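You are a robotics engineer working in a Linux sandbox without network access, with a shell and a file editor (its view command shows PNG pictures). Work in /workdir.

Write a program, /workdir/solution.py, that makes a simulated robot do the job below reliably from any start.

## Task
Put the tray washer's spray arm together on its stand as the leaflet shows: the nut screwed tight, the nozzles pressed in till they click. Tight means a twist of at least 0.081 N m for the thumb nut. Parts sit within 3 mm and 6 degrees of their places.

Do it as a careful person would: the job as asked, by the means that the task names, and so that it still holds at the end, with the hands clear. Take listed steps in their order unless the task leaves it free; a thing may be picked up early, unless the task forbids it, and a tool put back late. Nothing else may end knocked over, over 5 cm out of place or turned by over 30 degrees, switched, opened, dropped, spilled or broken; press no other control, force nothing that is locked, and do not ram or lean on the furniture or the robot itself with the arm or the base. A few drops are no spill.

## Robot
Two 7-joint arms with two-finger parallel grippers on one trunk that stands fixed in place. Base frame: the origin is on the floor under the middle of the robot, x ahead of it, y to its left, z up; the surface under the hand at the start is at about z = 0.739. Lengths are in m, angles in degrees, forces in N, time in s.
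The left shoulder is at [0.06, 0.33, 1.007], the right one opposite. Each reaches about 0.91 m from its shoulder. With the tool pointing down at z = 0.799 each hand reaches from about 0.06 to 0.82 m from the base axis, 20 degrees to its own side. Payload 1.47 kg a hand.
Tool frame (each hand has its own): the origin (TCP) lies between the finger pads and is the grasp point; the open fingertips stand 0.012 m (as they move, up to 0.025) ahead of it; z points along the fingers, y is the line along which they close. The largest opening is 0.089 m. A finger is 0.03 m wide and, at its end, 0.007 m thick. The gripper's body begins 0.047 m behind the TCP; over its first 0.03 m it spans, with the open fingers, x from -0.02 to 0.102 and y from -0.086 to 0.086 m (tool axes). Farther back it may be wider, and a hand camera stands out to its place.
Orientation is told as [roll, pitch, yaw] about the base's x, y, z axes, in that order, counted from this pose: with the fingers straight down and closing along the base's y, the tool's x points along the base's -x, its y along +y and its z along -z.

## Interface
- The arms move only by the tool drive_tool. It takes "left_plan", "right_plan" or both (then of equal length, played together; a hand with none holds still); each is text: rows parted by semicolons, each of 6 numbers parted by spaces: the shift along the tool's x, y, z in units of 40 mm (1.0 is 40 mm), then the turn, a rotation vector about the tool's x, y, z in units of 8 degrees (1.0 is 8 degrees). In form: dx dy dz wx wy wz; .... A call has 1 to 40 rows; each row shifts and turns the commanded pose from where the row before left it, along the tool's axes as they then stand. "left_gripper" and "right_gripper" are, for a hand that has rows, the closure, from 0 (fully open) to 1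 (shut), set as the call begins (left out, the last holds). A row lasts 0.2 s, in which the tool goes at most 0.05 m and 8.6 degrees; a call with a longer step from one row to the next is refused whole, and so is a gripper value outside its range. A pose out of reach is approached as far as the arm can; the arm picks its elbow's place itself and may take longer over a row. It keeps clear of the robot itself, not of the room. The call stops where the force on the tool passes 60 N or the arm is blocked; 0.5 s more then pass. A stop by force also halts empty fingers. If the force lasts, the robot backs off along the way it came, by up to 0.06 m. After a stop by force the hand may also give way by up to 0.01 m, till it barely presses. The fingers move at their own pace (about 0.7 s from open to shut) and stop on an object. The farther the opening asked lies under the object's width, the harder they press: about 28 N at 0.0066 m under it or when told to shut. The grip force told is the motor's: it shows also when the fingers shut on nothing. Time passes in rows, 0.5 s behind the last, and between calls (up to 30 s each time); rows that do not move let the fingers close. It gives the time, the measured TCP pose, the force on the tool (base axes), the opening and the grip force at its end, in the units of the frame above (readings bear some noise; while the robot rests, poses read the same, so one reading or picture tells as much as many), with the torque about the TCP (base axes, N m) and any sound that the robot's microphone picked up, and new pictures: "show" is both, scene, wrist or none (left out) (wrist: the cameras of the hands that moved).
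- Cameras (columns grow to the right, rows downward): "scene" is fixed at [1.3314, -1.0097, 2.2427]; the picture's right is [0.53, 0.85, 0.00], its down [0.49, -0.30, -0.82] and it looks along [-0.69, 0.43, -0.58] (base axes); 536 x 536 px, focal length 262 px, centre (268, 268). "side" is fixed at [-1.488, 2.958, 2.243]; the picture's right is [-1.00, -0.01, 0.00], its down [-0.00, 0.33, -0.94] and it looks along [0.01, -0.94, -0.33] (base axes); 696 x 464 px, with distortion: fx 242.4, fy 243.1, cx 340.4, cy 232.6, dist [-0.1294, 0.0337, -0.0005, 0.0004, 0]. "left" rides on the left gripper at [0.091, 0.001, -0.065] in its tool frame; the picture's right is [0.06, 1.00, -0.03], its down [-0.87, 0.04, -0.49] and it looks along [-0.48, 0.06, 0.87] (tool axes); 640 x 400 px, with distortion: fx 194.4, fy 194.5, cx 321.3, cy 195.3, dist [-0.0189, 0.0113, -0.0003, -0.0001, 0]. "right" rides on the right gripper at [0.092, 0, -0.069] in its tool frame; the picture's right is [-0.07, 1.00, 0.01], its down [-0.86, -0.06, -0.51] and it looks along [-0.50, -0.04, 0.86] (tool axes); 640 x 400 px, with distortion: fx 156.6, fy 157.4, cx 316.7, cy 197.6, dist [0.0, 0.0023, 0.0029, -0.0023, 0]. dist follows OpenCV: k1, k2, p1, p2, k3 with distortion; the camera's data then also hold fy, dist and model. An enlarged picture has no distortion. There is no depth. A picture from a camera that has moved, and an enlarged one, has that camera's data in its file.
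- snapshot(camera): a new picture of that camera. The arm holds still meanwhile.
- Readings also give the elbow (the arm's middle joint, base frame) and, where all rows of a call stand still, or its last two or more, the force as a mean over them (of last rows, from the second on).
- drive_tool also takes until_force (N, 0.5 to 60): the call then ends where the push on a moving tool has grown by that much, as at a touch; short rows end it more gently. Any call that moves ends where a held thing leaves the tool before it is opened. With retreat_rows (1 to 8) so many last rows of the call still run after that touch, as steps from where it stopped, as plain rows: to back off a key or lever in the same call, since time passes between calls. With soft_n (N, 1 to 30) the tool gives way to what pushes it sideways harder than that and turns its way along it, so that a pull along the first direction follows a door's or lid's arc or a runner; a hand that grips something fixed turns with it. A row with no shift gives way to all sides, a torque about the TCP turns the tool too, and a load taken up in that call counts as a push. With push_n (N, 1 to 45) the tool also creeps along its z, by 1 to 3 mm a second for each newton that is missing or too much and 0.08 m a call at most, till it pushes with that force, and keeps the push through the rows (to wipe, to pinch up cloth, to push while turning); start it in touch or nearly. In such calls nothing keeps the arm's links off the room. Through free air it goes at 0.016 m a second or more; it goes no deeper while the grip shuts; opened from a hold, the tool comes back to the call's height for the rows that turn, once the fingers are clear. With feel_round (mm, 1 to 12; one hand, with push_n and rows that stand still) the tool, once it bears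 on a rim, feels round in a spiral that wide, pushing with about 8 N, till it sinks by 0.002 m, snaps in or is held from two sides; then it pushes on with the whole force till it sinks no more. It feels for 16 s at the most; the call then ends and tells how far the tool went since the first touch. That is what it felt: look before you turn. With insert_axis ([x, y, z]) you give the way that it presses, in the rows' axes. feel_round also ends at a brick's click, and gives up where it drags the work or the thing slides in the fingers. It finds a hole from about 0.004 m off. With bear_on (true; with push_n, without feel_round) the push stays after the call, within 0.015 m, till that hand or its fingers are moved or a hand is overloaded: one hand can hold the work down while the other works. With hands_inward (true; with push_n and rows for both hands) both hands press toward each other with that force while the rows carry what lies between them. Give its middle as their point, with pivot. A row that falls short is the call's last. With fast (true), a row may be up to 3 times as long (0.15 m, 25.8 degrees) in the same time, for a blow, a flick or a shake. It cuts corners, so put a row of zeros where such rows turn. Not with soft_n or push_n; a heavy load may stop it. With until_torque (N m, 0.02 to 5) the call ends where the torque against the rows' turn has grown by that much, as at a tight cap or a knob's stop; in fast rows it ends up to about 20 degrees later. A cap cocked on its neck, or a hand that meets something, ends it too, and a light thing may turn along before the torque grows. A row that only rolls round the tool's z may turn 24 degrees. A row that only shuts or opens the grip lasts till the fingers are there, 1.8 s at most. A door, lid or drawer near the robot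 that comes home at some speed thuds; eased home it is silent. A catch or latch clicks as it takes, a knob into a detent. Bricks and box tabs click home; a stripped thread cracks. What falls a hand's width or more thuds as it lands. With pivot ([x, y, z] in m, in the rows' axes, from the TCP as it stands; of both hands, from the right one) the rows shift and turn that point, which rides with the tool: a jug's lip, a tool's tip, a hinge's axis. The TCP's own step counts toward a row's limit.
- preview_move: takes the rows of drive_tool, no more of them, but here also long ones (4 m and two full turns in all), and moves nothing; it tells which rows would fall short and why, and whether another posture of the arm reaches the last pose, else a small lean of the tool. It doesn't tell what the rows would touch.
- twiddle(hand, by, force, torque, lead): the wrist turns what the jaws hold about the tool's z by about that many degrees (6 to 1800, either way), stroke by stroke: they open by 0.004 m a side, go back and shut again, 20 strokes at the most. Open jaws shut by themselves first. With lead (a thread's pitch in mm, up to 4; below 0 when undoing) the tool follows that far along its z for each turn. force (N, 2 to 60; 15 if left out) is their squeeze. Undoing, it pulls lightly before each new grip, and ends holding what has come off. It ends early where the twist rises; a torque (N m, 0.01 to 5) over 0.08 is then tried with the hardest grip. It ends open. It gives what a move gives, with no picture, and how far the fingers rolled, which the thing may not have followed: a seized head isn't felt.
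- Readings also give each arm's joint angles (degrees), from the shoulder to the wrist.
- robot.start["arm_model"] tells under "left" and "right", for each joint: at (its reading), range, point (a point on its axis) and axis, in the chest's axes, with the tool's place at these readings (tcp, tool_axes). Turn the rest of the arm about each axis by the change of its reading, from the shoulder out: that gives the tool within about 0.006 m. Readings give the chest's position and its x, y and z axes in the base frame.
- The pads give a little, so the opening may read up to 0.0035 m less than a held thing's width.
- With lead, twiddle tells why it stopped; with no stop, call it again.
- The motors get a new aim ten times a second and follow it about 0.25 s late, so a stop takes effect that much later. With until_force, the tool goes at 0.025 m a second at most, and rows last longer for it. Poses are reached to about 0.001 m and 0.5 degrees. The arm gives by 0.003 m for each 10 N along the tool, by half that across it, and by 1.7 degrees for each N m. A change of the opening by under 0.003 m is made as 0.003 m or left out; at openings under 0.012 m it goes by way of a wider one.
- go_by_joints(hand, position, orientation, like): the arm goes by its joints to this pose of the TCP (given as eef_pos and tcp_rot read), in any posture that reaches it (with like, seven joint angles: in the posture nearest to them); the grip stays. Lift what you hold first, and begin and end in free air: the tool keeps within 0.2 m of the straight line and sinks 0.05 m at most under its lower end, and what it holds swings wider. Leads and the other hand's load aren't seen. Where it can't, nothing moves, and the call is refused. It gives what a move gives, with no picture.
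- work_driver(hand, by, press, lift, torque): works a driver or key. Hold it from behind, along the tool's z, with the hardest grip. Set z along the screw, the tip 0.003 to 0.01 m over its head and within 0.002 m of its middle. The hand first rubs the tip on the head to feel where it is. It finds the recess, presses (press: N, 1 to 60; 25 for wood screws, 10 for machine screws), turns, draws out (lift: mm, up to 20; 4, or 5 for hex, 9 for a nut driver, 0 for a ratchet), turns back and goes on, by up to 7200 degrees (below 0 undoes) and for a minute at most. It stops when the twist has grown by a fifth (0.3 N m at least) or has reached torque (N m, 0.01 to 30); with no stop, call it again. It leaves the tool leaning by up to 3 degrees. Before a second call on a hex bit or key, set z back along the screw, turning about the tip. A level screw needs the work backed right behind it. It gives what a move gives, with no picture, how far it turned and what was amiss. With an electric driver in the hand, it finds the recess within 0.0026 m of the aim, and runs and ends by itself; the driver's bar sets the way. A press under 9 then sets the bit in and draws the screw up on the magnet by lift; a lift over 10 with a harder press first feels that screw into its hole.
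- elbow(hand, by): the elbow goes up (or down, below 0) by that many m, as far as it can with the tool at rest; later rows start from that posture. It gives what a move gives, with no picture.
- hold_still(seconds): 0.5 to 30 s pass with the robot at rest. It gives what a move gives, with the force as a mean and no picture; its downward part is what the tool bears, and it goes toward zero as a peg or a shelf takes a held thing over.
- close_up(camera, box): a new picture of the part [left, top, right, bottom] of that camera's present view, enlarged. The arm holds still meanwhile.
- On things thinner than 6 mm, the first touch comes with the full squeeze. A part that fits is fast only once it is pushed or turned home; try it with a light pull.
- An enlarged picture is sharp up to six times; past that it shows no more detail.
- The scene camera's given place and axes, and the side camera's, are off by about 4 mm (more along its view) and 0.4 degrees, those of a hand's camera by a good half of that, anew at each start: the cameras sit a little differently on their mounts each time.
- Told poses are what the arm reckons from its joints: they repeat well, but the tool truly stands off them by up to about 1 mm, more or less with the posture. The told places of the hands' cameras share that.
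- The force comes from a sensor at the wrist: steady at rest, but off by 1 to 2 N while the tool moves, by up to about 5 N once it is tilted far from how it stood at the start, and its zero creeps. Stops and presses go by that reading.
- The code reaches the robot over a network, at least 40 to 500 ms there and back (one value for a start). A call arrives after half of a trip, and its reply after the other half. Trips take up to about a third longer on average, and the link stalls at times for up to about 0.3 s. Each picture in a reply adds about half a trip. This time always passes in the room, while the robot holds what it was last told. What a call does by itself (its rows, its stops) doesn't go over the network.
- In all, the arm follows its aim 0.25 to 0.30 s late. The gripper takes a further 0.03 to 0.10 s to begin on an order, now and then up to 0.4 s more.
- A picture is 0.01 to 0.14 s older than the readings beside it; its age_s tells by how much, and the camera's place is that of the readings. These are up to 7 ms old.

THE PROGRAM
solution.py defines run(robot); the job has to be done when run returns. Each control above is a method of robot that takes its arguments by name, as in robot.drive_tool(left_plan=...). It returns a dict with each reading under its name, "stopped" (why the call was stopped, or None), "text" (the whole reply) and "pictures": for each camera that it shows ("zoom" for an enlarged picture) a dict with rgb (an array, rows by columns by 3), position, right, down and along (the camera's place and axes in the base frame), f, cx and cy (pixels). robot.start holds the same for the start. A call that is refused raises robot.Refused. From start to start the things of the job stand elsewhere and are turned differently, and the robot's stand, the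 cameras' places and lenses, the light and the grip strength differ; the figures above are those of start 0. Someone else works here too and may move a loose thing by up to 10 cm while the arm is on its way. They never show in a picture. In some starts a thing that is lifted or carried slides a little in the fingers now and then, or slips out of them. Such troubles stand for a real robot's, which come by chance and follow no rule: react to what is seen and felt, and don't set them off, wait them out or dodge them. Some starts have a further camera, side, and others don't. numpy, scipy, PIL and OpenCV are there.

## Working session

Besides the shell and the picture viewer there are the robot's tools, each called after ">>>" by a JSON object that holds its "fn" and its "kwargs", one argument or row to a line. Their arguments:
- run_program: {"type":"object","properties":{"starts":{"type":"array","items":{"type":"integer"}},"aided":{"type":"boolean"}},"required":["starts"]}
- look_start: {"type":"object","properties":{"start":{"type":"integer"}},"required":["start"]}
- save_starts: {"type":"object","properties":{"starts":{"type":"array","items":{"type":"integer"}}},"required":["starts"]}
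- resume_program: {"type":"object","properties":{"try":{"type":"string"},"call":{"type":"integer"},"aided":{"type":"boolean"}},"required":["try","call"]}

Start 0 reads:
time_s: 0.0
left_eef_pos: [0.4392, 0.1446, 1.0451]
left_tcp_rot: [-0.1, -0.1, -0.1]
left_contact_force: [0.0, 0.0, 0.0]
left_ft_torque: [0.0, 0.0, 0.0]
left_width: 0.0888
left_finger_force: 0.0
left_joint angles: [48.3, -11.9, -20.2, 116.0, -4.2, 75.2, -150.4]
left_elbow: [0.0649, 0.3513, 1.3039]
right_eef_pos: [0.4256, -0.1817, 1.0522]
right_tcp_rot: [0.0, 0.0, 0.1]
right_contact_force: [0.0, 0.0, 0.0]
right_ft_torque: [0.0, 0.0, 0.0]
right_width: 0.0888
right_finger_force: 0.1
right_joint angles: [65.8, -21.4, -36.7, 119.5, -12.9, 78.1, -146.3]
right_elbow: [0.0611, -0.404, 1.2947]
chest position: [-0.0, 0.0, 1.0068]
chest axes: [[1.0, 0.0, 0.0], [0.0, 1.0, 0.0], [0.0, 0.0, 1.0]]
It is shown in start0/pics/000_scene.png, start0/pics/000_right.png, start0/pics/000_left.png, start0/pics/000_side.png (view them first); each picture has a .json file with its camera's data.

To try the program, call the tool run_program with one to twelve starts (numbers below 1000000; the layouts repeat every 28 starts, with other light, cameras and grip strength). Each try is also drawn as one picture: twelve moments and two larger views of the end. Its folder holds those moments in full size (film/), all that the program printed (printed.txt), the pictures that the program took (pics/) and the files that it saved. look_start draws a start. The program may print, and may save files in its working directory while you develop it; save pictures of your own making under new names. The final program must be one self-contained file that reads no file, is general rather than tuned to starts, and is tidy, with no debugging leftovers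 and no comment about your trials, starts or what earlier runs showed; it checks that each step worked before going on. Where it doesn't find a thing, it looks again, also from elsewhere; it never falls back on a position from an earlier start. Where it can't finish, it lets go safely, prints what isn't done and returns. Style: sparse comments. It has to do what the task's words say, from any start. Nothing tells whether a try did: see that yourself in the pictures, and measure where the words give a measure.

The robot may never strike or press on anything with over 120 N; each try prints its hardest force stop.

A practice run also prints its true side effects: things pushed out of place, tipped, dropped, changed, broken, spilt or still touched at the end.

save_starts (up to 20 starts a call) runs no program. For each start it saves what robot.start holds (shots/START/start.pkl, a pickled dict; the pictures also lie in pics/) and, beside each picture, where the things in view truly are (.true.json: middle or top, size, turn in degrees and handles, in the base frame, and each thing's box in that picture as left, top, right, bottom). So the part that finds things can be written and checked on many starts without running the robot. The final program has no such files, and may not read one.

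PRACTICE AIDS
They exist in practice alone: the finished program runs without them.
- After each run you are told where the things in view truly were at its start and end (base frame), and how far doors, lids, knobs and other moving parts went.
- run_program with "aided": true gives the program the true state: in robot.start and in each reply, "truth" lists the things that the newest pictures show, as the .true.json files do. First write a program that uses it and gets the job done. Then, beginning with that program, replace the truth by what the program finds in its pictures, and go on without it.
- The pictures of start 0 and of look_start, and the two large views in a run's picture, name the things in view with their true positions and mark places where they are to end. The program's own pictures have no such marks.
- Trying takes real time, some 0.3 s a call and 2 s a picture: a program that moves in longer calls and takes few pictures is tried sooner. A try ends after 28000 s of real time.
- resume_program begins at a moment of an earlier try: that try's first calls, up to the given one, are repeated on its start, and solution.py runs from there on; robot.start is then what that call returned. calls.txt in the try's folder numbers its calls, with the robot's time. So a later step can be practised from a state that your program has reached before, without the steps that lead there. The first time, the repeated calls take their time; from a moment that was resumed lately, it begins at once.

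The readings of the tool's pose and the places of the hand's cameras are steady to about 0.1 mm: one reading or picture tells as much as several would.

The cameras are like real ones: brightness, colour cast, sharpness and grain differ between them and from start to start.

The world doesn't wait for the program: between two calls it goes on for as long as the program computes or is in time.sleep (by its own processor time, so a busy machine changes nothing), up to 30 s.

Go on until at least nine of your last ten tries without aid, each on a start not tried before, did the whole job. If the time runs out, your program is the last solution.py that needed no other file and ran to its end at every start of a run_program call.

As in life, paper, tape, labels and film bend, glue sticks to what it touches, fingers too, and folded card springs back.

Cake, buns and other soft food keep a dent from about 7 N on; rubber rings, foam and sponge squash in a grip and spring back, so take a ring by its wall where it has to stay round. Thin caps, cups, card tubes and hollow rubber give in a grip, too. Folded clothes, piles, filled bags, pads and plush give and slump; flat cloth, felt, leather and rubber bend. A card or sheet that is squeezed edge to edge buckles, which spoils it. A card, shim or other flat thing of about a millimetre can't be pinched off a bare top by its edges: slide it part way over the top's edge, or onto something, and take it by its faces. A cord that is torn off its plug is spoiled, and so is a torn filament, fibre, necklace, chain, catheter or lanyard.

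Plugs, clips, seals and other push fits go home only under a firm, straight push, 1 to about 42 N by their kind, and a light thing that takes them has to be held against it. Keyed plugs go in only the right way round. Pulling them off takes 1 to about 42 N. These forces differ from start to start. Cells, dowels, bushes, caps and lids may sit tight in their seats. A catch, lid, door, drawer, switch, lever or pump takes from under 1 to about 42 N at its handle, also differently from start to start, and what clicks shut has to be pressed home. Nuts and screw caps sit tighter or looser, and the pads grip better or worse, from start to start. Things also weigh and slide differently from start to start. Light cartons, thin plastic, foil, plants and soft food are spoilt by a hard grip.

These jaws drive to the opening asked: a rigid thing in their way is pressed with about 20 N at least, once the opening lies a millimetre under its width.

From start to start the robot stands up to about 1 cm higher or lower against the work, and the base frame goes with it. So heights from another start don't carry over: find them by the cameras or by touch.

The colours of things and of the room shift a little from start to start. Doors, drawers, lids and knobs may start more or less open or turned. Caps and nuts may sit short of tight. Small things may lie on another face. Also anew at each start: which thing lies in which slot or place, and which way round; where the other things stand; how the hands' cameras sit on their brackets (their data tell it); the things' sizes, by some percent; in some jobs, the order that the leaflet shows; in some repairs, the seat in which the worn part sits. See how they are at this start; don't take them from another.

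```bash
cd /workdir; ls -laR . | head -60; for f in start0/pics/*.json; do echo $f; cat $f; echo; done; nproc; python3 -c "import cv2,scipy,numpy;print(cv2.__version__,scipy.__version__,numpy.__version__)"
```

```text
.:
total 16
drwxr-xr-x  4 agent agent 4096 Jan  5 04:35 .
drwxr-xr-x 22 root  root  4096 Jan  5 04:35 ..
drwxr-xr-x  2 agent agent 4096 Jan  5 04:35 pics
drwxr-xr-x  3 agent agent 4096 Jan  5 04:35 start0

./pics:
total 8
drwxr-xr-x 2 agent agent 4096 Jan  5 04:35 .
drwxr-xr-x 4 agent agent 4096 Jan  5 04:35 ..

./start0:
total 12
drwxr-xr-x 3 agent agent 4096 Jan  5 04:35 .
drwxr-xr-x 4 agent agent 4096 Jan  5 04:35 ..
drwxr-xr-x 2 agent agent 4096 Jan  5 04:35 pics

./start0/pics:
total 1588
drwxr-xr-x 2 agent agent   4096 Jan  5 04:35 .
drwxr-xr-x 3 agent agent   4096 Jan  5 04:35 ..
-rw-r--r-- 1 agent agent    277 Jan  1  1970 000_left.json
-rw-r--r-- 1 agent agent 365514 Jan  1  1970 000_left.png
-rw-r--r-- 1 agent agent    274 Jan  1  1970 000_right.json
-rw-r--r-- 1 agent agent 329509 Jan  1  1970 000_right.png
-rw-r--r-- 1 agent agent    197 Jan  1  1970 000_scene.json
-rw-r--r-- 1 agent agent 458580 Jan  1  1970 000_scene.png
-rw-r--r-- 1 agent agent    276 Jan  1  1970 000_side.json
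-rw-r--r-- 1 agent agent 439488 Jan  1  1970 000_side.png
start0/pics/000_left.json
{"position": [0.3475, 0.1466, 1.1102], "right": [-0.0579, 0.9979, 0.0318], "down": [0.8729, 0.0351, 0.4867], "along": [0.4844, 0.0559, -0.873], "f": 194.4, "cx": 321.3, "cy": 195.3, "fy": 194.5, "dist": [-0.0189, 0.0113, -0.0003, -0.0001, 0], "model": "radial", "age_s": 0.103}
start0/pics/000_right.json
{"position": [0.3332, -0.1806, 1.1215], "right": [0.0681, 0.9977, -0.006], "down": [0.8611, -0.0558, 0.5055], "along": [0.504, -0.0395, -0.8629], "f": 156.6, "cx": 316.7, "cy": 197.6, "fy": 157.4, "dist": [0.0, 0.0023, 0.0029, -0.0023, 0], "model": "radial", "age_s": 0.096}
start0/pics/000_scene.json
{"position": [1.3314, -1.0097, 2.2427], "right": [0.5298, 0.8481, 0.0], "down": [0.4883, -0.305, -0.8177], "along": [-0.6935, 0.4332, -0.5757], "f": 262.3, "cx": 268.0, "cy": 268.0, "age_s": 0.092}
start0/pics/000_side.json
{"position": [-1.488, 2.958, 2.243], "right": [-0.9999, -0.0142, 0.0], "down": [-0.0047, 0.3302, -0.9439], "along": [0.0134, -0.9438, -0.3302], "f": 242.4, "cx": 340.4, "cy": 232.6, "fy": 243.1, "dist": [-0.1294, 0.0337, -0.0005, 0.0004, 0], "model": "radial", "age_s": 0.098}
2
4.12.0 1.16.1 2.3.5
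```

View /workdir/start0/pics/000_scene.png

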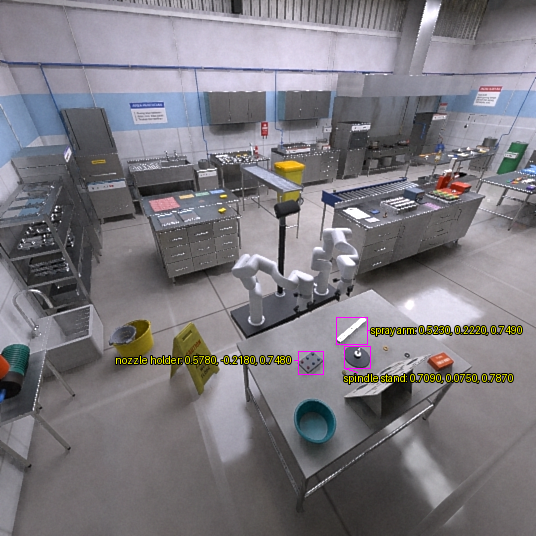

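View /workdir/start0/pics/000_right.png

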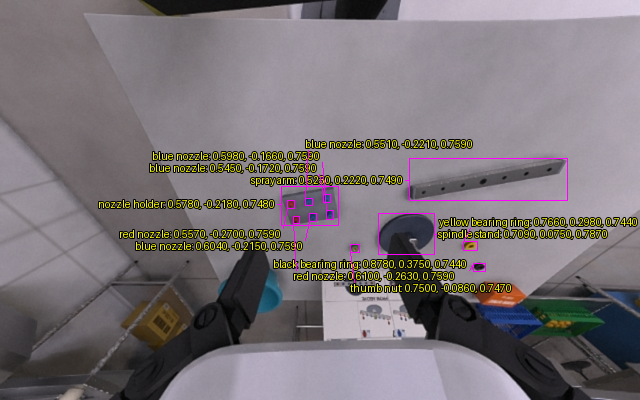

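View /workdir/start0/pics/000_left.png

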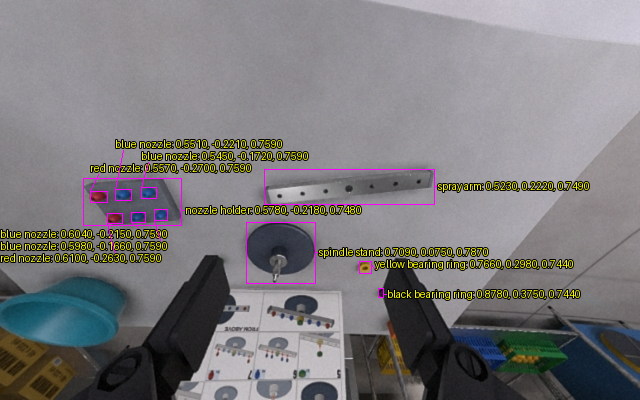

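View /workdir/start0/pics/000_side.png

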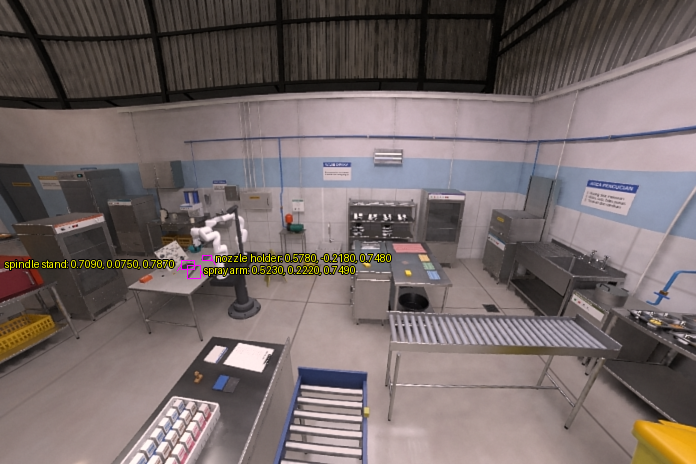

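>>> {"fn": "save_starts", "kwargs": {
  "starts": [0,1,2,3,4,5,6,7,8,9,10,11,12,13]
}}

```text
shots/0: start.pkl, pics/000_scene.true.json, pics/000_right.true.json, pics/000_left.true.json, pics/000_side.true.json
shots/1: start.pkl, pics/000_scene.true.json, pics/000_right.true.json, pics/000_left.true.json, pics/000_side.true.json
start 2: the simulator could not run this start; take another
shots/3: start.pkl, pics/000_scene.true.json, pics/000_right.true.json, pics/000_left.true.json, pics/000_side.true.json
shots/4: start.pkl, pics/000_scene.true.json, pics/000_right.true.json, pics/000_left.true.json, pics/000_side.true.json
start 5: the simulator could not run this start; take another
shots/6: start.pkl, pics/000_scene.true.json, pics/000_right.true.json, pics/000_left.true.json
shots/7: start.pkl, pics/000_scene.true.json, pics/000_right.true.json, pics/000_left.true.json, pics/000_side.true.json
shots/8: start.pkl, pics/000_scene.true.json, pics/000_right.true.json, pics/000_left.true.json, pics/000_side.true.json
start 9: the simulator could not run this start; take another
shots/10: start.pkl, pics/000_scene.true.json, pics/000_right.true.json, pics/000_left.true.json, pics/000_side.true.json
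shots/11: start.pkl, pics/000_scene.true.json, pics/000_right.true.json, pics/000_left.true.json, pics/000_side.true.json
shots/12: start.pkl, pics/000_scene.true.json, pics/000_right.true.json, pics/000_left.true.json, pics/000_side.true.json
start 13: the simulator could not run this start; take another
```

```bash
cd /workdir; ls shots shots/0 shots/0/pics; cat shots/0/pics/000_left.true.json; echo; cat shots/0/pics/000_right.true.json; echo;  cat shots/0/pics/000_scene.true.json; python3 -c "
import pickle
s=pickle.load(open('shots/0/start.pkl','rb'))
for k,v in s.items():
    if k!='pictures': print(k,':',v)
print({k:list(v.keys()) for k,v in s['pictures'].items()})
"
```

```text
shots:
0
1
10
11
12
3
4
6
7
8

shots/0:
pics
start.pkl

shots/0/pics:
000_left.json
000_left.png
000_left.true.json
000_right.json
000_right.png
000_right.true.json
000_scene.json
000_scene.png
000_scene.true.json
000_side.json
000_side.png
000_side.true.json
{"time_s": 0.0, "things": [{"name": "spindle stand", "centre": [0.709, 0.075, 0.787], "size": [0.17, 0.17, 0.096], "yaw": -90.0, "tilt": 0, "foot_top_z": [0.739, 0.835], "box": [246, 222, 315, 283]}, {"name": "black bearing ring", "centre": [0.878, 0.375, 0.744], "size": [0.032, 0.031, 0.01], "yaw": -89.0, "tilt": 0, "foot_top_z": [0.739, 0.75], "box": [378, 288, 383, 297]}, {"name": "yellow bearing ring", "centre": [0.766, 0.298, 0.744], "size": [0.032, 0.031, 0.01], "yaw": -95.0, "tilt": 0, "foot_top_z": [0.739, 0.75], "box": [359, 261, 371, 273]}, {"name": "spray arm", "centre": [0.523, 0.222, 0.749], "size": [0.34, 0.035, 0.019], "yaw": -81.0, "tilt": 0, "foot_top_z": [0.739, 0.759], "box": [264, 169, 434, 204]}, {"name": "red nozzle", "centre": [0.557, -0.27, 0.759], "size": [0.018, 0.018, 0.026], "yaw": 68.0, "tilt": 0, "foot_top_z":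 [0.746, 0.772], "box": [90, 191, 107, 202]}, {"name": "blue nozzle", "centre": [0.545, -0.172, 0.759], "size": [0.018, 0.018, 0.026], "yaw": 56.0, "tilt": 0, "foot_top_z": [0.746, 0.772], "box": [141, 187, 156, 198]}, {"name": "blue nozzle", "centre": [0.604, -0.215, 0.759], "size": [0.018, 0.018, 0.026], "yaw": 38.0, "tilt": 0, "foot_top_z": [0.746, 0.772], "box": [131, 212, 145, 222]}, {"name": "blue nozzle", "centre": [0.598, -0.166, 0.759], "size": [0.018, 0.018, 0.026], "yaw": 164.0, "tilt": 0, "foot_top_z": [0.746, 0.772], "box": [154, 209, 167, 220]}, {"name": "blue nozzle", "centre": [0.551, -0.221, 0.759], "size": [0.018, 0.018, 0.026], "yaw": -100.0, "tilt": 0, "foot_top_z": [0.746, 0.772], "box": [115, 189, 131, 200]}, {"name": "red nozzle", "centre": [0.61, -0.263, 0.759], "size": [0.018, 0.018, 0.026], "yaw": -74.0, "tilt": 0, "foot_top_z": [0.746, 0.772], "box": [107, 213, 122, 223]}, {"name": "thumb nut", "centre": [0.75, -0.086, 0.747], "size": [0.028, 0.028, 0.015], "yaw": -99.0, "tilt": 0, "foot_top_z": [0.739, 0.754]}, {"name": "nozzle holder", "centre": [0.578, -0.218, 0.748], "size": [0.142, 0.094, 0.017], "yaw": -83.0, "tilt": 0, "foot_top_z": [0.739, 0.756], "box": [83, 178, 181, 225]}]}
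{"time_s": 0.0, "things": [{"name": "spindle stand", "centre": [0.709, 0.075, 0.787], "size": [0.17, 0.17, 0.096], "yaw": -90.0, "tilt": 0, "foot_top_z": [0.739, 0.835], "box": [378, 213, 434, 254]}, {"name": "black bearing ring", "centre": [0.878, 0.375, 0.744], "size": [0.032, 0.031, 0.01], "yaw": -89.0, "tilt": 0, "foot_top_z": [0.739, 0.75], "box": [473, 263, 485, 271]}, {"name": "yellow bearing ring", "centre": [0.766, 0.298, 0.744], "size": [0.032, 0.031, 0.01], "yaw": -95.0, "tilt": 0, "foot_top_z": [0.739, 0.75], "box": [463, 241, 477, 250]}, {"name": "spray arm", "centre": [0.523, 0.222, 0.749], "size": [0.34, 0.035, 0.019], "yaw": -81.0, "tilt": 0, "foot_top_z": [0.739, 0.759], "box": [409, 158, 567, 200]}, {"name": "red nozzle", "centre": [0.557, -0.27, 0.759], "size": [0.018, 0.018, 0.026], "yaw": 68.0, "tilt": 0, "foot_top_z": [0.746, 0.772], "box": [287, 200, 294, 208]}, {"name": "blue nozzle", "centre": [0.545, -0.172, 0.759], "size": [0.018, 0.018, 0.026], "yaw": 56.0, "tilt": 0, "foot_top_z": [0.746, 0.772], "box": [323, 194, 330, 202]}, {"name": "blue nozzle", "centre": [0.604, -0.215, 0.759], "size": [0.018, 0.018, 0.026], "yaw": 38.0, "tilt": 0, "foot_top_z": [0.746, 0.772], "box": [309, 213, 316, 221]}, {"name": "blue nozzle", "centre": [0.598, -0.166, 0.759], "size": [0.018, 0.018, 0.026], "yaw": 164.0, "tilt": 0, "foot_top_z": [0.746, 0.772], "box": [326, 210, 333, 219]}, {"name": "blue nozzle", "centre": [0.551, -0.221, 0.759], "size": [0.018, 0.018, 0.026], "yaw": -100.0, "tilt": 0, "foot_top_z": [0.746, 0.772], "box": [305, 198, 312, 205]}, {"name": "red nozzle", "centre": [0.61, -0.263, 0.759], "size": [0.018, 0.018, 0.026], "yaw": -74.0, "tilt": 0, "foot_top_z": [0.746, 0.772], "box": [293, 216, 299, 223]}, {"name": "thumb nut", "centre": [0.75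, -0.086, 0.747], "size": [0.028, 0.028, 0.015], "yaw": -99.0, "tilt": 0, "foot_top_z": [0.739, 0.754], "box": [350, 244, 359, 252]}, {"name": "nozzle holder", "centre": [0.578, -0.218, 0.748], "size": [0.142, 0.094, 0.017], "yaw": -83.0, "tilt": 0, "foot_top_z": [0.739, 0.756], "box": [281, 186, 338, 225]}]}
{"time_s": 0.0, "things": [{"name": "spindle stand", "centre": [0.709, 0.075, 0.787], "size": [0.17, 0.17, 0.096], "yaw": -90.0, "tilt": 0, "foot_top_z": [0.739, 0.835], "box": [344, 346, 370, 368]}, {"name": "black bearing ring", "centre": [0.878, 0.375, 0.744], "size": [0.032, 0.031, 0.01], "yaw": -89.0, "tilt": 0, "foot_top_z": [0.739, 0.75]}, {"name": "yellow bearing ring", "centre": [0.766, 0.298, 0.744], "size": [0.032, 0.031, 0.01], "yaw": -95.0, "tilt": 0, "foot_top_z": [0.739, 0.75]}, {"name": "spray arm", "centre": [0.523, 0.222, 0.749], "size": [0.34, 0.035, 0.019], "yaw": -81.0, "tilt": 0, "foot_top_z": [0.739, 0.759], "box": [336, 317, 367, 344]}, {"name": "red nozzle", "centre": [0.557, -0.27, 0.759], "size": [0.018, 0.018, 0.026], "yaw": 68.0, "tilt": 0, "foot_top_z": [0.746, 0.772]}, {"name": "blue nozzle", "centre": [0.545, -0.172, 0.759], "size": [0.018, 0.018, 0.026], "yaw": 56.0, "tilt": 0, "foot_top_z": [0.746, 0.772]}, {"name": "blue nozzle", "centre": [0.604, -0.215, 0.759], "size": [0.018, 0.018, 0.026], "yaw": 38.0, "tilt": 0, "foot_top_z": [0.746, 0.772]}, {"name": "blue nozzle", "centre": [0.598, -0.166, 0.759], "size": [0.018, 0.018, 0.026], "yaw": 164.0, "tilt": 0, "foot_top_z": [0.746, 0.772]}, {"name": "blue nozzle", "centre": [0.551, -0.221, 0.759], "size": [0.018, 0.018, 0.026], "yaw": -100.0, "tilt": 0, "foot_top_z": [0.746, 0.772]}, {"name": "red nozzle", "centre": [0.61, -0.263, 0.759], "size": [0.018, 0.018, 0.026], "yaw": -74.0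, "tilt": 0, "foot_top_z": [0.746, 0.772]}, {"name": "thumb nut", "centre": [0.75, -0.086, 0.747], "size": [0.028, 0.028, 0.015], "yaw": -99.0, "tilt": 0, "foot_top_z": [0.739, 0.754]}, {"name": "nozzle holder", "centre": [0.578, -0.218, 0.748], "size": [0.142, 0.094, 0.017], "yaw": -83.0, "tilt": 0, "foot_top_z": [0.739, 0.756], "box": [298, 351, 323, 374]}]}stopped : None
text : time_s: 0.0
left_eef_pos: [0.4392, 0.1446, 1.0451]
left_tcp_rot: [-0.1, -0.1, -0.1]
left_contact_force: [0.0, 0.0, 0.0]
left_ft_torque: [0.0, 0.0, 0.0]
left_width: 0.0888
left_finger_force: 0.0
left_joint angles: [48.3, -11.9, -20.2, 116.0, -4.2, 75.2, -150.4]
left_elbow: [0.0649, 0.3513, 1.3039]
right_eef_pos: [0.4256, -0.1817, 1.0522]
right_tcp_rot: [0.0, 0.0, 0.1]
right_contact_force: [0.0, 0.0, 0.0]
right_ft_torque: [0.0, 0.0, 0.0]
right_width: 0.0888
right_finger_force: 0.1
right_joint angles: [65.8, -21.4, -36.7, 119.5, -12.9, 78.1, -146.3]
right_elbow: [0.0611, -0.404, 1.2947]
chest position: [-0.0, 0.0, 1.0068]
chest axes: [[1.0, 0.0, 0.0], [0.0, 1.0, 0.0], [0.0, 0.0, 1.0]]
time_s : 0.0
left_eef_pos : [0.4392, 0.1446, 1.0451]
left_tcp_rot : [-0.1, -0.1, -0.1]
left_contact_force : [0.0, 0.0, 0.0]
left_ft_torque : [0.0, 0.0, 0.0]
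left_width : 0.0888
left_finger_force : 0.0
left_joint angles : [48.3, -11.9, -20.2, 116.0, -4.2, 75.2, -150.4]
left_elbow : [0.0649, 0.3513, 1.3039]
right_eef_pos : [0.4256, -0.1817, 1.0522]
right_tcp_rot : [0.0, 0.0, 0.1]
right_contact_force : [0.0, 0.0, 0.0]
right_ft_torque : [0.0, 0.0, 0.0]
right_width : 0.0888
right_finger_force : 0.1
right_joint angles : [65.8, -21.4, -36.7, 119.5, -12.9, 78.1, -146.3]
right_elbow : [0.0611, -0.404, 1.2947]
chest position : [-0.0, 0.0, 1.0068]
chest axes : [[1.0, 0.0, 0.0], [0.0, 1.0, 0.0], [0.0, 0.0, 1.0]]
arm_model : {'left': {'at': [48.34, -11.94, -20.15, 115.98, -4.22, 75.18, -150.43], 'range': [[-175.0, 175.0], [-116.0, 118.0], [-175.0, 175.0], [-3.0, 181.0], [-175.0, 175.0], [-95.0, 178.0], [-175.0, 175.0]], 'point': [[0.06, 0.33, 0.0], [0.06, 0.33, 0.0], [0.0197, 0.3753, 0.2867], [0.0653, 0.3513, 0.2969], [0.373, 0.1826, 0.2846], [0.373, 0.1826, 0.2846], [0.4392, 0.1449, 0.1877]], 'axis': [[0.0, 0.0, -1.0], [0.7471, 0.6648, 0.0], [0.1375, -0.1545, -0.9784], [0.4773, 0.8759, -0.0713], [-0.8404, 0.4786, 0.2541], [0.4949, 0.869, -0.0002], [-0.0014, 0.001, 1.0]], 'slides': [False, False, False, False, False, False, False], 'tcp': [0.4394, 0.1447, 0.0379], 'tool_axes': [[-1.0, 0.0016, -0.0014], [0.0016, 1.0, -0.001], [0.0014, -0.001, -1.0]]}, 'right': {'at': [65.79, -21.36, -36.65, 119.54, -12.86, 78.14, -146.32], 'range': [[-175.0, 175.0], [-116.0, 118.0], [-175.0, 175.0], [-3.0, 181.0], [-175.0, 175.0], [-95.0, 178.0], [-175.0, 175.0]], 'point': [[0.06, -0.33, 0.0], [0.06, -0.33, 0.0], [0.0162, -0.4273, 0.2729], [0.0609, -0.4044, 0.2882], [0.3621, -0.2239, 0.292], [0.3621, -0.2239, 0.292], [0.4254, -0.1817, 0.1951]], 'axis': [[0.0, 0.0, 1.0], [-0.912, 0.4101, 0.0], [-0.1494, -0.3322, 0.9313], [-0.5037, 0.8361, 0.2174], [0.8139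, 0.5437, -0.2049], [-0.5555, 0.8315, -0.0004], [0.0008, 0.0001, -1.0]], 'slides': [False, False, False, False, False, False, False], 'tcp': [0.4255, -0.1817, 0.0453], 'tool_axes': [[-1.0, -0.0011, -0.0008], [-0.0011, 1.0, 0.0001], [0.0008, 0.0001, -1.0]]}}
{'scene': ['position', 'right', 'down', 'along', 'f', 'cx', 'cy', 'age_s', 'rgb'], 'right': ['position', 'right', 'down', 'along', 'f', 'cx', 'cy', 'fy', 'dist', 'model', 'age_s', 'rgb'], 'left': ['position', 'right', 'down', 'along', 'f', 'cx', 'cy', 'fy', 'dist', 'model', 'age_s', 'rgb'], 'side': ['position', 'right', 'down', 'along', 'f', 'cx', 'cy', 'fy', 'dist', 'model', 'age_s', 'rgb']}
```

>>> {"fn": "save_starts", "kwargs": {
  "starts": [14,15,16,17,18,19,20,21,22,23,24,25,26,27,30,33,37,41]
}}

```text
shots/14: start.pkl, pics/000_scene.true.json, pics/000_right.true.json, pics/000_left.true.json, pics/000_side.true.json
start 15: the simulator could not run this start; take another
shots/16: start.pkl, pics/000_scene.true.json, pics/000_right.true.json, pics/000_left.true.json, pics/000_side.true.json
shots/17: start.pkl, pics/000_scene.true.json, pics/000_right.true.json, pics/000_left.true.json, pics/000_side.true.json
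shots/18: start.pkl, pics/000_scene.true.json, pics/000_right.true.json, pics/000_left.true.json
shots/19: start.pkl, pics/000_scene.true.json, pics/000_right.true.json, pics/000_left.true.json, pics/000_side.true.json
start 20: the simulator could not run this start; take another
shots/21: start.pkl, pics/000_scene.true.json, pics/000_right.true.json, pics/000_left.true.json, pics/000_side.true.json
shots/22: start.pkl, pics/000_scene.true.json, pics/000_right.true.json, pics/000_left.true.json, pics/000_side.true.json
start 23: the simulator could not run this start; take another
shots/24: start.pkl, pics/000_scene.true.json, pics/000_right.true.json, pics/000_left.true.json, pics/000_side.true.json
shots/25: start.pkl, pics/000_scene.true.json, pics/000_right.true.json, pics/000_left.true.json, pics/000_side.true.json
start 26: the simulator could not run this start; take another
shots/27: start.pkl, pics/000_scene.true.json, pics/000_right.true.json, pics/000_left.true.json, pics/000_side.true.json
start 30: the simulator could not run this start; take another
start 33: the simulator could not run this start; take another
start 37: the simulator could not run this start; take another
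start 41: the simulator could not run this start; take another
```

```bash
cd /workdir; cat > summ.py <<'E'
import json,glob,pickle,os,numpy as np
for s in sorted(map(int,os.listdir('shots'))):
    T={}
    for f in glob.glob(f'shots/{s}/pics/*.true.json'):
        for t in json.load(open(f))['things']:
            T[(t['name'],tuple(t['centre']))]=t
    st=pickle.load(open(f'shots/{s}/start.pkl','rb'))
    print('==',s,'L',st['left_eef_pos'],st['left_tcp_rot'],'R',st['right_eef_pos'],st['right_tcp_rot'],{k:(v['f'],v['rgb'].shape[:2]) for k,v in st['pictures'].items()})
    nz=[]
    for t in T.values():
        if t['name'].endswith('nozzle'): nz.append(t['name'][:-7]); z=t
        else: print('  ',t['name'][:12],t['centre'],t['size'],t['yaw'],t['tilt'] or '',end=';')
    print('  ',nz,z['size'],z['foot_top_z'])
E
python3 summ.py
python3 - <<'E'
import os
from PIL import Image
ss=sorted(map(int,os.listdir('/workdir/shots')))
for k in range(0,len(ss),6):
    im=Image.new('RGB',(1920,1600))
    for i,s in enumerate(ss[k:k+6]):
        for j,c in enumerate(['right','left']):
            n=(i//3)*2+j
            im.paste(Image.open(f'/workdir/shots/{s}/pics/000_{c}.png'),((i%3)*640,n*400))
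    im.save(f'/workdir/pics/m{k//6}.png')
E
```

```text
== 0 L [0.4392, 0.1446, 1.0451] [-0.1, -0.1, -0.1] R [0.4256, -0.1817, 1.0522] [0.0, 0.0, 0.1] {'scene': (262.3, (536, 536)), 'right': (156.6, (400, 640)), 'left': (194.4, (400, 640)), 'side': (242.4, (464, 696))}
   spindle stan [0.709, 0.075, 0.787] [0.17, 0.17, 0.096] -90.0 ;   black bearin [0.878, 0.375, 0.744] [0.032, 0.031, 0.01] -89.0 ;   yellow beari [0.766, 0.298, 0.744] [0.032, 0.031, 0.01] -95.0 ;   spray arm [0.523, 0.222, 0.749] [0.34, 0.035, 0.019] -81.0 ;   thumb nut [0.75, -0.086, 0.747] [0.028, 0.028, 0.015] -99.0 ;   nozzle holde [0.578, -0.218, 0.748] [0.142, 0.094, 0.017] -83.0 ;   ['red', 'blue', 'blue', 'blue', 'blue', 'red'] [0.018, 0.018, 0.026] [0.746, 0.772]
== 1 L [0.4162, 0.2024, 1.0268] [0.0, 0.0, 0.0] R [0.402, -0.2295, 1.0929] [0.1, -0.1, 0.0] {'scene': (282.9, (536, 536)), 'right': (196.7, (400, 640)), 'left': (292.4, (400, 640)), 'side': (236.8, (464, 696))}
   spindle stan [0.679, 0.051, 0.789] [0.179, 0.179, 0.101] -88.0 ;   black bearin [0.766, -0.118, 0.744] [0.034, 0.032, 0.011] -79.0 ;   yellow beari [0.688, 0.319, 0.744] [0.034, 0.032, 0.011] -59.0 ;   spray arm [0.469, 0.272, 0.749] [0.357, 0.037, 0.02] -106.0 ;   thumb nut [0.664, 0.199, 0.747] [0.03, 0.03, 0.016] -65.0 ;   nozzle holde [0.574, -0.256, 0.748] [0.149, 0.099, 0.018] -53.0 ;   ['red', 'blue', 'blue', 'blue', 'blue', 'red'] [0.019, 0.019, 0.028] [0.746, 0.774]
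== 3 L [0.3817, 0.0854, 1.0907] [0.1, 0.0, 0.0] R [0.4224, -0.2993, 1.0965] [0.0, 0.0, 0.0] {'scene': (224.9, (536, 536)), 'right': (192.2, (400, 640)), 'left': (185.8, (400, 640)), 'side': (359.7, (464, 696))}
   spindle stan [0.717, -0.049, 0.788] [0.174, 0.174, 0.098] -69.0 ;   black bearin [0.705, 0.153, 0.744] [0.033, 0.031, 0.011] -84.0 ;   yellow beari [0.71, -0.235, 0.744] [0.033, 0.031, 0.011] -61.0 ;   spray arm [0.483, 0.135, 0.748] [0.348, 0.036, 0.02] -89.0 ;   thumb nut [0.684, 0.241, 0.746] [0.029, 0.029, 0.015] -61.0 ;   nozzle holde [0.563, -0.208, 0.747] [0.145, 0.097, 0.017] -68.0 ;   ['red', 'blue', 'blue', 'blue', 'blue', 'red'] [0.018, 0.018, 0.027] [0.745, 0.772]
== 4 L [0.346, 0.1837, 1.1183] [0.0, 0.0, 0.0] R [0.4639, -0.1733, 1.0467] [0.0, 0.0, 0.0] {'scene': (247.2, (536, 536)), 'right': (192.3, (400, 640)), 'left': (169.6, (400, 640)), 'side': (329.0, (464, 696))}
   spindle stan [0.652, 0.0, 0.796] [0.172, 0.172, 0.097] 81.0 ;   yellow beari [0.652, -0.304, 0.753] [0.032, 0.031, 0.011] 35.0 ;   black bearin [0.558, -0.26, 0.753] [0.032, 0.031, 0.011] 81.0 ;   spray arm [0.794, -0.283, 0.758] [0.344, 0.035, 0.02] 84.0 ;   thumb nut [0.566, 0.128, 0.755] [0.029, 0.029, 0.015] 98.0 ;   leaflet [0.405, 0.083, 0.883] [0.429, 0.197, 0.271] 84.0 ;   citric acid  [0.345, -0.497, 0.772] [0.133, 0.081, 0.048] 119.0 ;   ['red', 'blue', 'blue', 'blue', 'blue', 'red'] [0.018, 0.018, 0.027] [0.754, 0.781]
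== 6 L [0.3469, 0.1812, 1.1138] [0.0, 0.0, 0.0] R [0.3668, -0.1366, 1.0889] [-0.1, -0.1, 0.0] {'scene': (257.6, (536, 536)), 'right': (214.8, (400, 640)), 'left': (165.5, (400, 640))}
   spindle stan [0.572, -0.068, 0.792] [0.175, 0.175, 0.099] 88.0 ;   yellow beari [0.581, -0.183, 0.748] [0.033, 0.031, 0.011] 0.0 ;   black bearin [0.501, -0.302, 0.748] [0.033, 0.031, 0.011] 75.0 ;   spray arm [0.874, -0.127, 0.753] [0.35, 0.036, 0.02] 103.0 ;   thumb nut [0.503, 0.205, 0.75] [0.029, 0.029, 0.016] 99.0 ;   leaflet [0.392, -0.082, 0.872] [0.41, 0.188, 0.259] 96.0 ;   descaling ba [0.369, 0.421, 0.784] [0.203, 0.203, 0.083] 131.0 ;   ['red', 'blue', 'blue', 'blue', 'blue', 'red'] [0.018, 0.018, 0.027] [0.749, 0.777]
== 7 L [0.3934, 0.2438, 1.056] [0.0, 0.0, -0.1] R [0.3831, -0.0811, 1.0904] [0.0, 0.0, 0.0] {'scene': (224.9, (536, 536)), 'right': (177.4, (400, 640)), 'left': (225.0, (400, 640)), 'side': (225.1, (464, 696))}
   spindle stan [0.588, -0.028, 0.783] [0.175, 0.175, 0.099] 127.0 ;   yellow beari [0.677, -0.267, 0.739] [0.033, 0.031, 0.011] 55.0 ;   black bearin [0.604, -0.312, 0.739] [0.033, 0.031, 0.011] 82.0 ;   spray arm [0.855, -0.169, 0.744] [0.35, 0.036, 0.02] 57.0 ;   thumb nut [0.55, 0.23, 0.741] [0.029, 0.029, 0.016] 102.0 ;   leaflet [0.337, 0.002, 0.863] [0.408, 0.187, 0.258] 89.0 ;   descaling ba [0.31, 0.479, 0.778] [0.21, 0.21, 0.09] 121.0 ;   nozzle holde [0.683, 0.231, 0.742] [0.146, 0.097, 0.017] 66.0 ;   ['red', 'blue', 'blue', 'blue', 'blue', 'red'] [0.018, 0.018, 0.027] [0.74, 0.768]
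== 8 L [0.4069, 0.2197, 1.0458] [0.0, 0.0, 0.0] R [0.4484, -0.1122, 1.0366] [-0.1, 0.1, 0.1] {'scene': (238.6, (536, 536)), 'right': (187.7, (400, 640)), 'left': (257.8, (400, 640)), 'side': (260.5, (464, 696))}
   spindle stan [0.642, 0.012, 0.798] [0.178, 0.178, 0.101] 91.0 ;   yellow beari [0.594, -0.153, 0.753] [0.034, 0.032, 0.011] 108.0 ;   black bearin [0.627, -0.384, 0.753] [0.034, 0.032, 0.011] 75.0 ;   spray arm [0.845, -0.173, 0.757] [0.357, 0.037, 0.02] 102.0 ;   thumb nut [0.599, 0.239, 0.755] [0.03, 0.03, 0.016] 65.0 ;   leaflet [0.417, 0.089, 0.87] [0.39, 0.179, 0.246] 79.0 ;   descaling ba [0.41, 0.462, 0.792] [0.212, 0.212, 0.089] 134.0 ;   nozzle holde [0.698, 0.219, 0.756] [0.149, 0.099, 0.018] 56.0 ;   citric acid  [0.29, -0.413, 0.772] [0.13, 0.081, 0.048] 97.0 ;   ['red', 'blue', 'blue', 'blue', 'blue', 'red'] [0.019, 0.019, 0.028] [0.754, 0.782]
== 10 L [0.4028, 0.2284, 1.0467] [-0.1, 0.0, 0.0] R [0.4561, -0.1849, 1.0221] [0.0, 0.0, 0.0] {'scene': (224.9, (536, 536)), 'right': (192.4, (400, 640)), 'left': (215.0, (400, 640)), 'side': (370.5, (464, 696))}
   spindle stan [0.629, -0.024, 0.785] [0.168, 0.168, 0.095] 76.0 ;   yellow beari [0.673, -0.18, 0.743] [0.032, 0.03, 0.01] 94.0 ;   black bearin [0.639, -0.285, 0.743] [0.032, 0.03, 0.01] 79.0 ;   spray arm [0.825, -0.151, 0.747] [0.336, 0.035, 0.019] 86.0 ;   thumb nut [0.566, 0.1, 0.745] [0.028, 0.028, 0.015] 116.0 ;   leaflet [0.429, -0.118, 0.868] [0.413, 0.19, 0.261] 93.0 ;   descaling ba [0.337, 0.392, 0.779] [0.194, 0.194, 0.082] 129.0 ;   citric acid  [0.382, -0.435, 0.801] [0.126, 0.092, 0.053] 45.0 90;   nozzle holde [0.728, 0.175, 0.746] [0.14, 0.093, 0.017] 92.0 ;   ['red', 'blue', 'blue', 'blue', 'blue', 'red'] [0.018, 0.018, 0.026] [0.744, 0.77]
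== 11 L [0.3302, 0.6257, 1.1011] [0.0, 0.0, 0.0] R [0.4263, -0.1803, 1.0796] [0.1, 0.0, -0.1] {'scene': (224.9, (536, 536)), 'right': (191.0, (400, 640)), 'left': (210.9, (400, 640)), 'side': (259.4, (464, 696))}
   spindle stan [0.618, -0.047, 0.795] [0.166, 0.166, 0.094] 91.0 ;   yellow beari [0.596, -0.472, 0.753] [0.031, 0.03, 0.01] 104.0 ;   black bearin [0.644, -0.233, 0.753] [0.031, 0.03, 0.01] 50.0 ;   spray arm [0.739, -0.311, 0.757] [0.332, 0.034, 0.019] 92.0 ;   thumb nut [0.556, 0.126, 0.755] [0.028, 0.028, 0.015] 50.0 ;   leaflet [0.408, -0.038, 0.873] [0.397, 0.182, 0.251] 89.0 ;   descaling ba [0.42, 0.371, 0.789] [0.196, 0.196, 0.082] 68.0 ;   ['red', 'blue', 'blue', 'blue', 'blue', 'red'] [0.018, 0.018, 0.026] [0.754, 0.78]
== 12 L [0.3709, 0.2771, 1.0912] [0.0, 0.1, 0.0] R [0.4042, -0.5354, 1.1162] [-0.2, -0.2, 0.1] {'scene': (224.9, (536, 536)), 'right': (180.9, (400, 640)), 'left': (198.1, (400, 640)), 'side': (305.0, (464, 696))}
   spindle stan [0.6, -0.02, 0.797] [0.175, 0.175, 0.099] 83.0 ;   yellow beari [0.652, -0.132, 0.753] [0.033, 0.031, 0.011] 80.0 ;   black bearin [0.581, -0.276, 0.753] [0.033, 0.031, 0.011] 104.0 ;   spray arm [0.823, -0.132, 0.758] [0.35, 0.036, 0.02] 84.0 ;   thumb nut [0.452, 0.226, 0.755] [0.029, 0.029, 0.016] 92.0 ;   descaling ba [0.303, 0.427, 0.791] [0.227, 0.227, 0.086] 44.0 ;   citric acid  [0.297, -0.449, 0.79] [0.132, 0.084, 0.051] 45.0 90;   nozzle holde [0.562, 0.311, 0.756] [0.146, 0.097, 0.018] 95.0 ;   ['red', 'blue', 'blue', 'blue', 'blue', 'red'] [0.018, 0.018, 0.027] [0.754, 0.782]
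== 14 L [0.3506, 0.1743, 1.1076] [0.0, 0.0, -0.1] R [0.4048, -0.2242, 1.0901] [0.0, 0.0, -0.1] {'scene': (237.2, (536, 536)), 'right': (186.6, (400, 640)), 'left': (201.3, (400, 640)), 'side': (285.3, (464, 696))}
   spindle stan [0.619, -0.113, 0.784] [0.175, 0.175, 0.099] 93.0 ;   yellow beari [0.496, -0.321, 0.739] [0.033, 0.032, 0.011] 87.0 ;   black bearin [0.598, -0.401, 0.739] [0.033, 0.032, 0.011] 60.0 ;   spray arm [0.881, -0.298, 0.744] [0.351, 0.036, 0.02] 99.0 ;   thumb nut [0.583, 0.003, 0.742] [0.029, 0.029, 0.016] 93.0 ;   leaflet [0.392, -0.055, 0.858] [0.393, 0.18, 0.248] 99.0 ;   descaling ba [0.35, 0.288, 0.774] [0.196, 0.196, 0.08] 41.0 ;   ['red', 'blue', 'blue', 'blue', 'blue', 'red'] [0.019, 0.019, 0.027] [0.741, 0.768]
== 16 L [0.3817, 0.0878, 1.1189] [0.0, 0.0, 0.0] R [0.412, -0.2108, 1.0421] [0.1, -0.1, 0.1] {'scene': (238.8, (536, 536)), 'right': (176.7, (400, 640)), 'left': (301.6, (400, 640)), 'side': (244.6, (464, 696))}
   spindle stan [0.739, 0.03, 0.786] [0.174, 0.174, 0.098] -93.0 ;   yellow beari [0.753, 0.309, 0.742] [0.033, 0.031, 0.011] -105.0 ;   black bearin [0.699, -0.26, 0.742] [0.033, 0.031, 0.011] -118.0 ;   spray arm [0.537, 0.162, 0.746] [0.348, 0.036, 0.02] -111.0 ;   thumb nut [0.77, 0.238, 0.744] [0.029, 0.029, 0.015] -89.0 ;   nozzle holde [0.597, -0.209, 0.745] [0.145, 0.097, 0.017] -119.0 ;   ['red', 'blue', 'blue', 'blue', 'blue', 'red'] [0.018, 0.018, 0.027] [0.743, 0.77]
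== 17 L [0.3116, 0.6415, 1.1044] [0.0, 0.0, 0.0] R [0.4438, -0.1315, 1.0282] [0.0, 0.0, -0.1] {'scene': (224.9, (536, 536)), 'right': (188.4, (400, 640)), 'left': (239.5, (400, 640)), 'side': (296.0, (464, 696))}
   spindle stan [0.683, 0.024, 0.792] [0.169, 0.169, 0.095] 102.0 ;   yellow beari [0.704, -0.18, 0.749] [0.032, 0.03, 0.01] 50.0 ;   black bearin [0.65, -0.341, 0.749] [0.032, 0.03, 0.01] 78.0 ;   spray arm [0.875, -0.198, 0.754] [0.338, 0.035, 0.019] 124.0 ;   thumb nut [0.599, 0.186, 0.752] [0.028, 0.028, 0.015] 78.0 ;   leaflet [0.445, -0.016, 0.875] [0.415, 0.19, 0.262] 87.0 ;   descaling ba [0.355, 0.478, 0.788] [0.202, 0.202, 0.086] 71.0 ;   ['red', 'blue', 'blue', 'blue', 'blue', 'red'] [0.018, 0.018, 0.026] [0.751, 0.777]
== 18 L [0.3811, 0.2636, 1.1062] [0.1, 0.0, 0.0] R [0.4472, -0.1193, 1.0572] [0.0, -0.1, 0.1] {'scene': (245.9, (536, 536)), 'right': (266.7, (400, 640)), 'left': (204.1, (400, 640))}
   spindle stan [0.574, 0.046, 0.787] [0.172, 0.172, 0.097] 73.0 ;   yellow beari [0.691, -0.186, 0.744] [0.032, 0.031, 0.011] 66.0 ;   black bearin [0.528, 0.21, 0.744] [0.032, 0.031, 0.011] 122.0 ;   spray arm [0.802, -0.108, 0.748] [0.344, 0.035, 0.02] 77.0 ;   thumb nut [0.69, -0.312, 0.746] [0.029, 0.029, 0.015] 91.0 ;   leaflet [0.319, 0.011, 0.861] [0.389, 0.178, 0.245] 93.0 ;   descaling ba [0.403, 0.517, 0.779] [0.225, 0.225, 0.081] 66.0 ;   nozzle holde [0.649, 0.258, 0.747] [0.143, 0.096, 0.017] 126.0 ;   ['red', 'blue', 'blue', 'blue', 'blue', 'red'] [0.018, 0.018, 0.027] [0.745, 0.772]
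== 19 L [0.4522, 0.3755, 1.056] [0.0, 0.1, 0.0] R [0.4571, -0.0742, 1.0328] [0.0, 0.0, 0.0] {'scene': (224.9, (536, 536)), 'right': (175.1, (400, 640)), 'left': (193.9, (400, 640)), 'side': (326.4, (464, 696))}
   spindle stan [0.65, 0.046, 0.79] [0.168, 0.168, 0.095] 103.0 ;   yellow beari [0.695, -0.165, 0.748] [0.032, 0.03, 0.01] 104.0 ;   black bearin [0.717, -0.239, 0.748] [0.032, 0.03, 0.01] 74.0 ;   spray arm [0.84, -0.056, 0.752] [0.335, 0.034, 0.019] 86.0 ;   thumb nut [0.581, 0.196, 0.75] [0.028, 0.028, 0.015] 100.0 ;   leaflet [0.406, -0.013, 0.882] [0.439, 0.201, 0.278] 93.0 ;   descaling ba [0.452, 0.522, 0.785] [0.2, 0.2, 0.084] 35.0 ;   nozzle holde [0.735, 0.322, 0.751] [0.14, 0.093, 0.017] 135.0 ;   citric acid  [0.429, -0.456, 0.813] [0.14, 0.09, 0.048] 2.0 90;   ['red', 'blue', 'blue', 'blue', 'blue', 'red'] [0.018, 0.018, 0.026] [0.749, 0.775]
== 21 L [0.384, 0.2583, 1.072] [0.0, 0.0, 0.0] R [0.4552, -0.0825, 1.0265] [0.0, 0.0, 0.0] {'scene': (224.9, (536, 536)), 'right': (300.2, (400, 640)), 'left': (190.4, (400, 640)), 'side': (357.3, (464, 696))}
   spindle stan [0.573, 0.099, 0.78] [0.169, 0.169, 0.095] 88.0 ;   yellow beari [0.687, -0.319, 0.737] [0.032, 0.03, 0.01] 80.0 ;   black bearin [0.537, -0.227, 0.737] [0.032, 0.03, 0.01] 81.0 ;   spray arm [0.856, -0.082, 0.742] [0.337, 0.035, 0.019] 66.0 ;   thumb nut [0.558, 0.238, 0.74] [0.028, 0.028, 0.015] 101.0 ;   leaflet [0.344, 0.005, 0.861] [0.406, 0.186, 0.257] 98.0 ;   descaling ba [0.326, 0.544, 0.779] [0.209, 0.209, 0.093] 61.0 ;   citric acid  [0.347, -0.394, 0.756] [0.122, 0.091, 0.047] 106.0 ;   ['red', 'blue', 'blue', 'blue', 'blue', 'red'] [0.018, 0.018, 0.026] [0.739, 0.765]
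== 22 L [0.4239, 0.1858, 1.0533] [0.0, 0.0, 0.0] R [0.3689, -0.1323, 1.0745] [-0.1, 0.1, 0.0] {'scene': (224.9, (536, 536)), 'right': (199.8, (400, 640)), 'left': (276.4, (400, 640)), 'side': (268.5, (464, 696))}
   spindle stan [0.583, -0.082, 0.788] [0.174, 0.174, 0.099] 82.0 ;   yellow beari [0.624, -0.33, 0.744] [0.033, 0.031, 0.011] 68.0 ;   black bearin [0.522, -0.29, 0.744] [0.033, 0.031, 0.011] 111.0 ;   spray arm [0.828, -0.228, 0.749] [0.349, 0.036, 0.02] 91.0 ;   thumb nut [0.566, 0.126, 0.747] [0.029, 0.029, 0.015] 98.0 ;   leaflet [0.381, 0.069, 0.864] [0.394, 0.181, 0.249] 80.0 ;   descaling ba [0.358, 0.401, 0.785] [0.196, 0.196, 0.091] 124.0 ;   nozzle holde [0.68, 0.123, 0.748] [0.145, 0.097, 0.017] 69.0 ;   citric acid  [0.318, -0.451, 0.764] [0.139, 0.083, 0.05] 60.0 ;   ['red', 'blue', 'blue', 'blue', 'blue', 'red'] [0.018, 0.018, 0.027] [0.746, 0.773]
== 24 L [0.3994, 0.2333, 1.0876] [0.1, 0.0, -0.1] R [0.4463, -0.1233, 1.0486] [0.0, 0.0, -0.1] {'scene': (249.8, (536, 536)), 'right': (176.6, (400, 640)), 'left': (191.3, (400, 640)), 'side': (295.1, (464, 696))}
   spindle stan [0.569, -0.088, 0.789] [0.168, 0.168, 0.095] 111.0 ;   yellow beari [0.587, -0.326, 0.747] [0.032, 0.03, 0.01] 114.0 ;   black bearin [0.635, -0.304, 0.747] [0.032, 0.03, 0.01] 118.0 ;   spray arm [0.852, -0.125, 0.751] [0.336, 0.035, 0.019] 63.0 ;   thumb nut [0.522, 0.171, 0.749] [0.028, 0.028, 0.015] 68.0 ;   leaflet [0.358, -0.023, 0.87] [0.404, 0.185, 0.255] 87.0 ;   descaling ba [0.358, 0.414, 0.786] [0.22, 0.22, 0.088] 62.0 ;   nozzle holde [0.67, 0.173, 0.75] [0.14, 0.093, 0.017] 72.0 ;   citric acid  [0.353, -0.448, 0.766] [0.129, 0.09, 0.048] 64.0 ;   ['red', 'blue', 'blue', 'blue', 'blue', 'red'] [0.018, 0.018, 0.026] [0.748, 0.775]
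== 25 L [0.3807, 0.2631, 1.0728] [0.0, 0.1, 0.0] R [0.434, -0.3297, 1.0727] [0.0, 0.0, 0.0] {'scene': (230.4, (536, 536)), 'right': (198.5, (400, 640)), 'left': (157.8, (400, 640)), 'side': (232.1, (464, 696))}
   spindle stan [0.575, -0.001, 0.788] [0.178, 0.178, 0.101] 124.0 ;   yellow beari [0.54, -0.403, 0.743] [0.034, 0.032, 0.011] 88.0 ;   black bearin [0.66, -0.19, 0.743] [0.034, 0.032, 0.011] 111.0 ;   spray arm [0.765, -0.256, 0.748] [0.357, 0.037, 0.02] 83.0 ;   thumb nut [0.582, 0.203, 0.746] [0.03, 0.03, 0.016] 119.0 ;   leaflet [0.327, 0.036, 0.872] [0.425, 0.195, 0.268] 92.0 ;   citric acid  [0.297, -0.492, 0.762] [0.135, 0.09, 0.047] 82.0 ;   descaling ba [0.349, 0.504, 0.778] [0.201, 0.201, 0.08] 84.0 ;   ['red', 'blue', 'blue', 'blue', 'blue', 'red'] [0.019, 0.019, 0.028] [0.745, 0.773]
== 27 L [0.3762, 0.1088, 1.1089] [0.0, 0.0, 0.0] R [0.3923, -0.2463, 1.1115] [0.0, 0.1, -0.2] {'scene': (247.2, (536, 536)), 'right': (181.1, (400, 640)), 'left': (195.5, (400, 640)), 'side': (298.2, (464, 696))}
   spindle stan [0.687, -0.005, 0.797] [0.173, 0.173, 0.098] -83.0 ;   black bearin [0.792, 0.299, 0.753] [0.033, 0.031, 0.011] -119.0 ;   yellow beari [0.731, 0.197, 0.753] [0.033, 0.031, 0.011] -126.0 ;   spray arm [0.614, 0.309, 0.758] [0.346, 0.036, 0.02] -94.0 ;   thumb nut [0.76, -0.182, 0.756] [0.029, 0.029, 0.015] -109.0 ;   nozzle holde [0.597, -0.165, 0.757] [0.144, 0.096, 0.017] -66.0 ;   ['red', 'blue', 'blue', 'blue', 'blue', 'red'] [0.018, 0.018, 0.027] [0.755, 0.782]
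```

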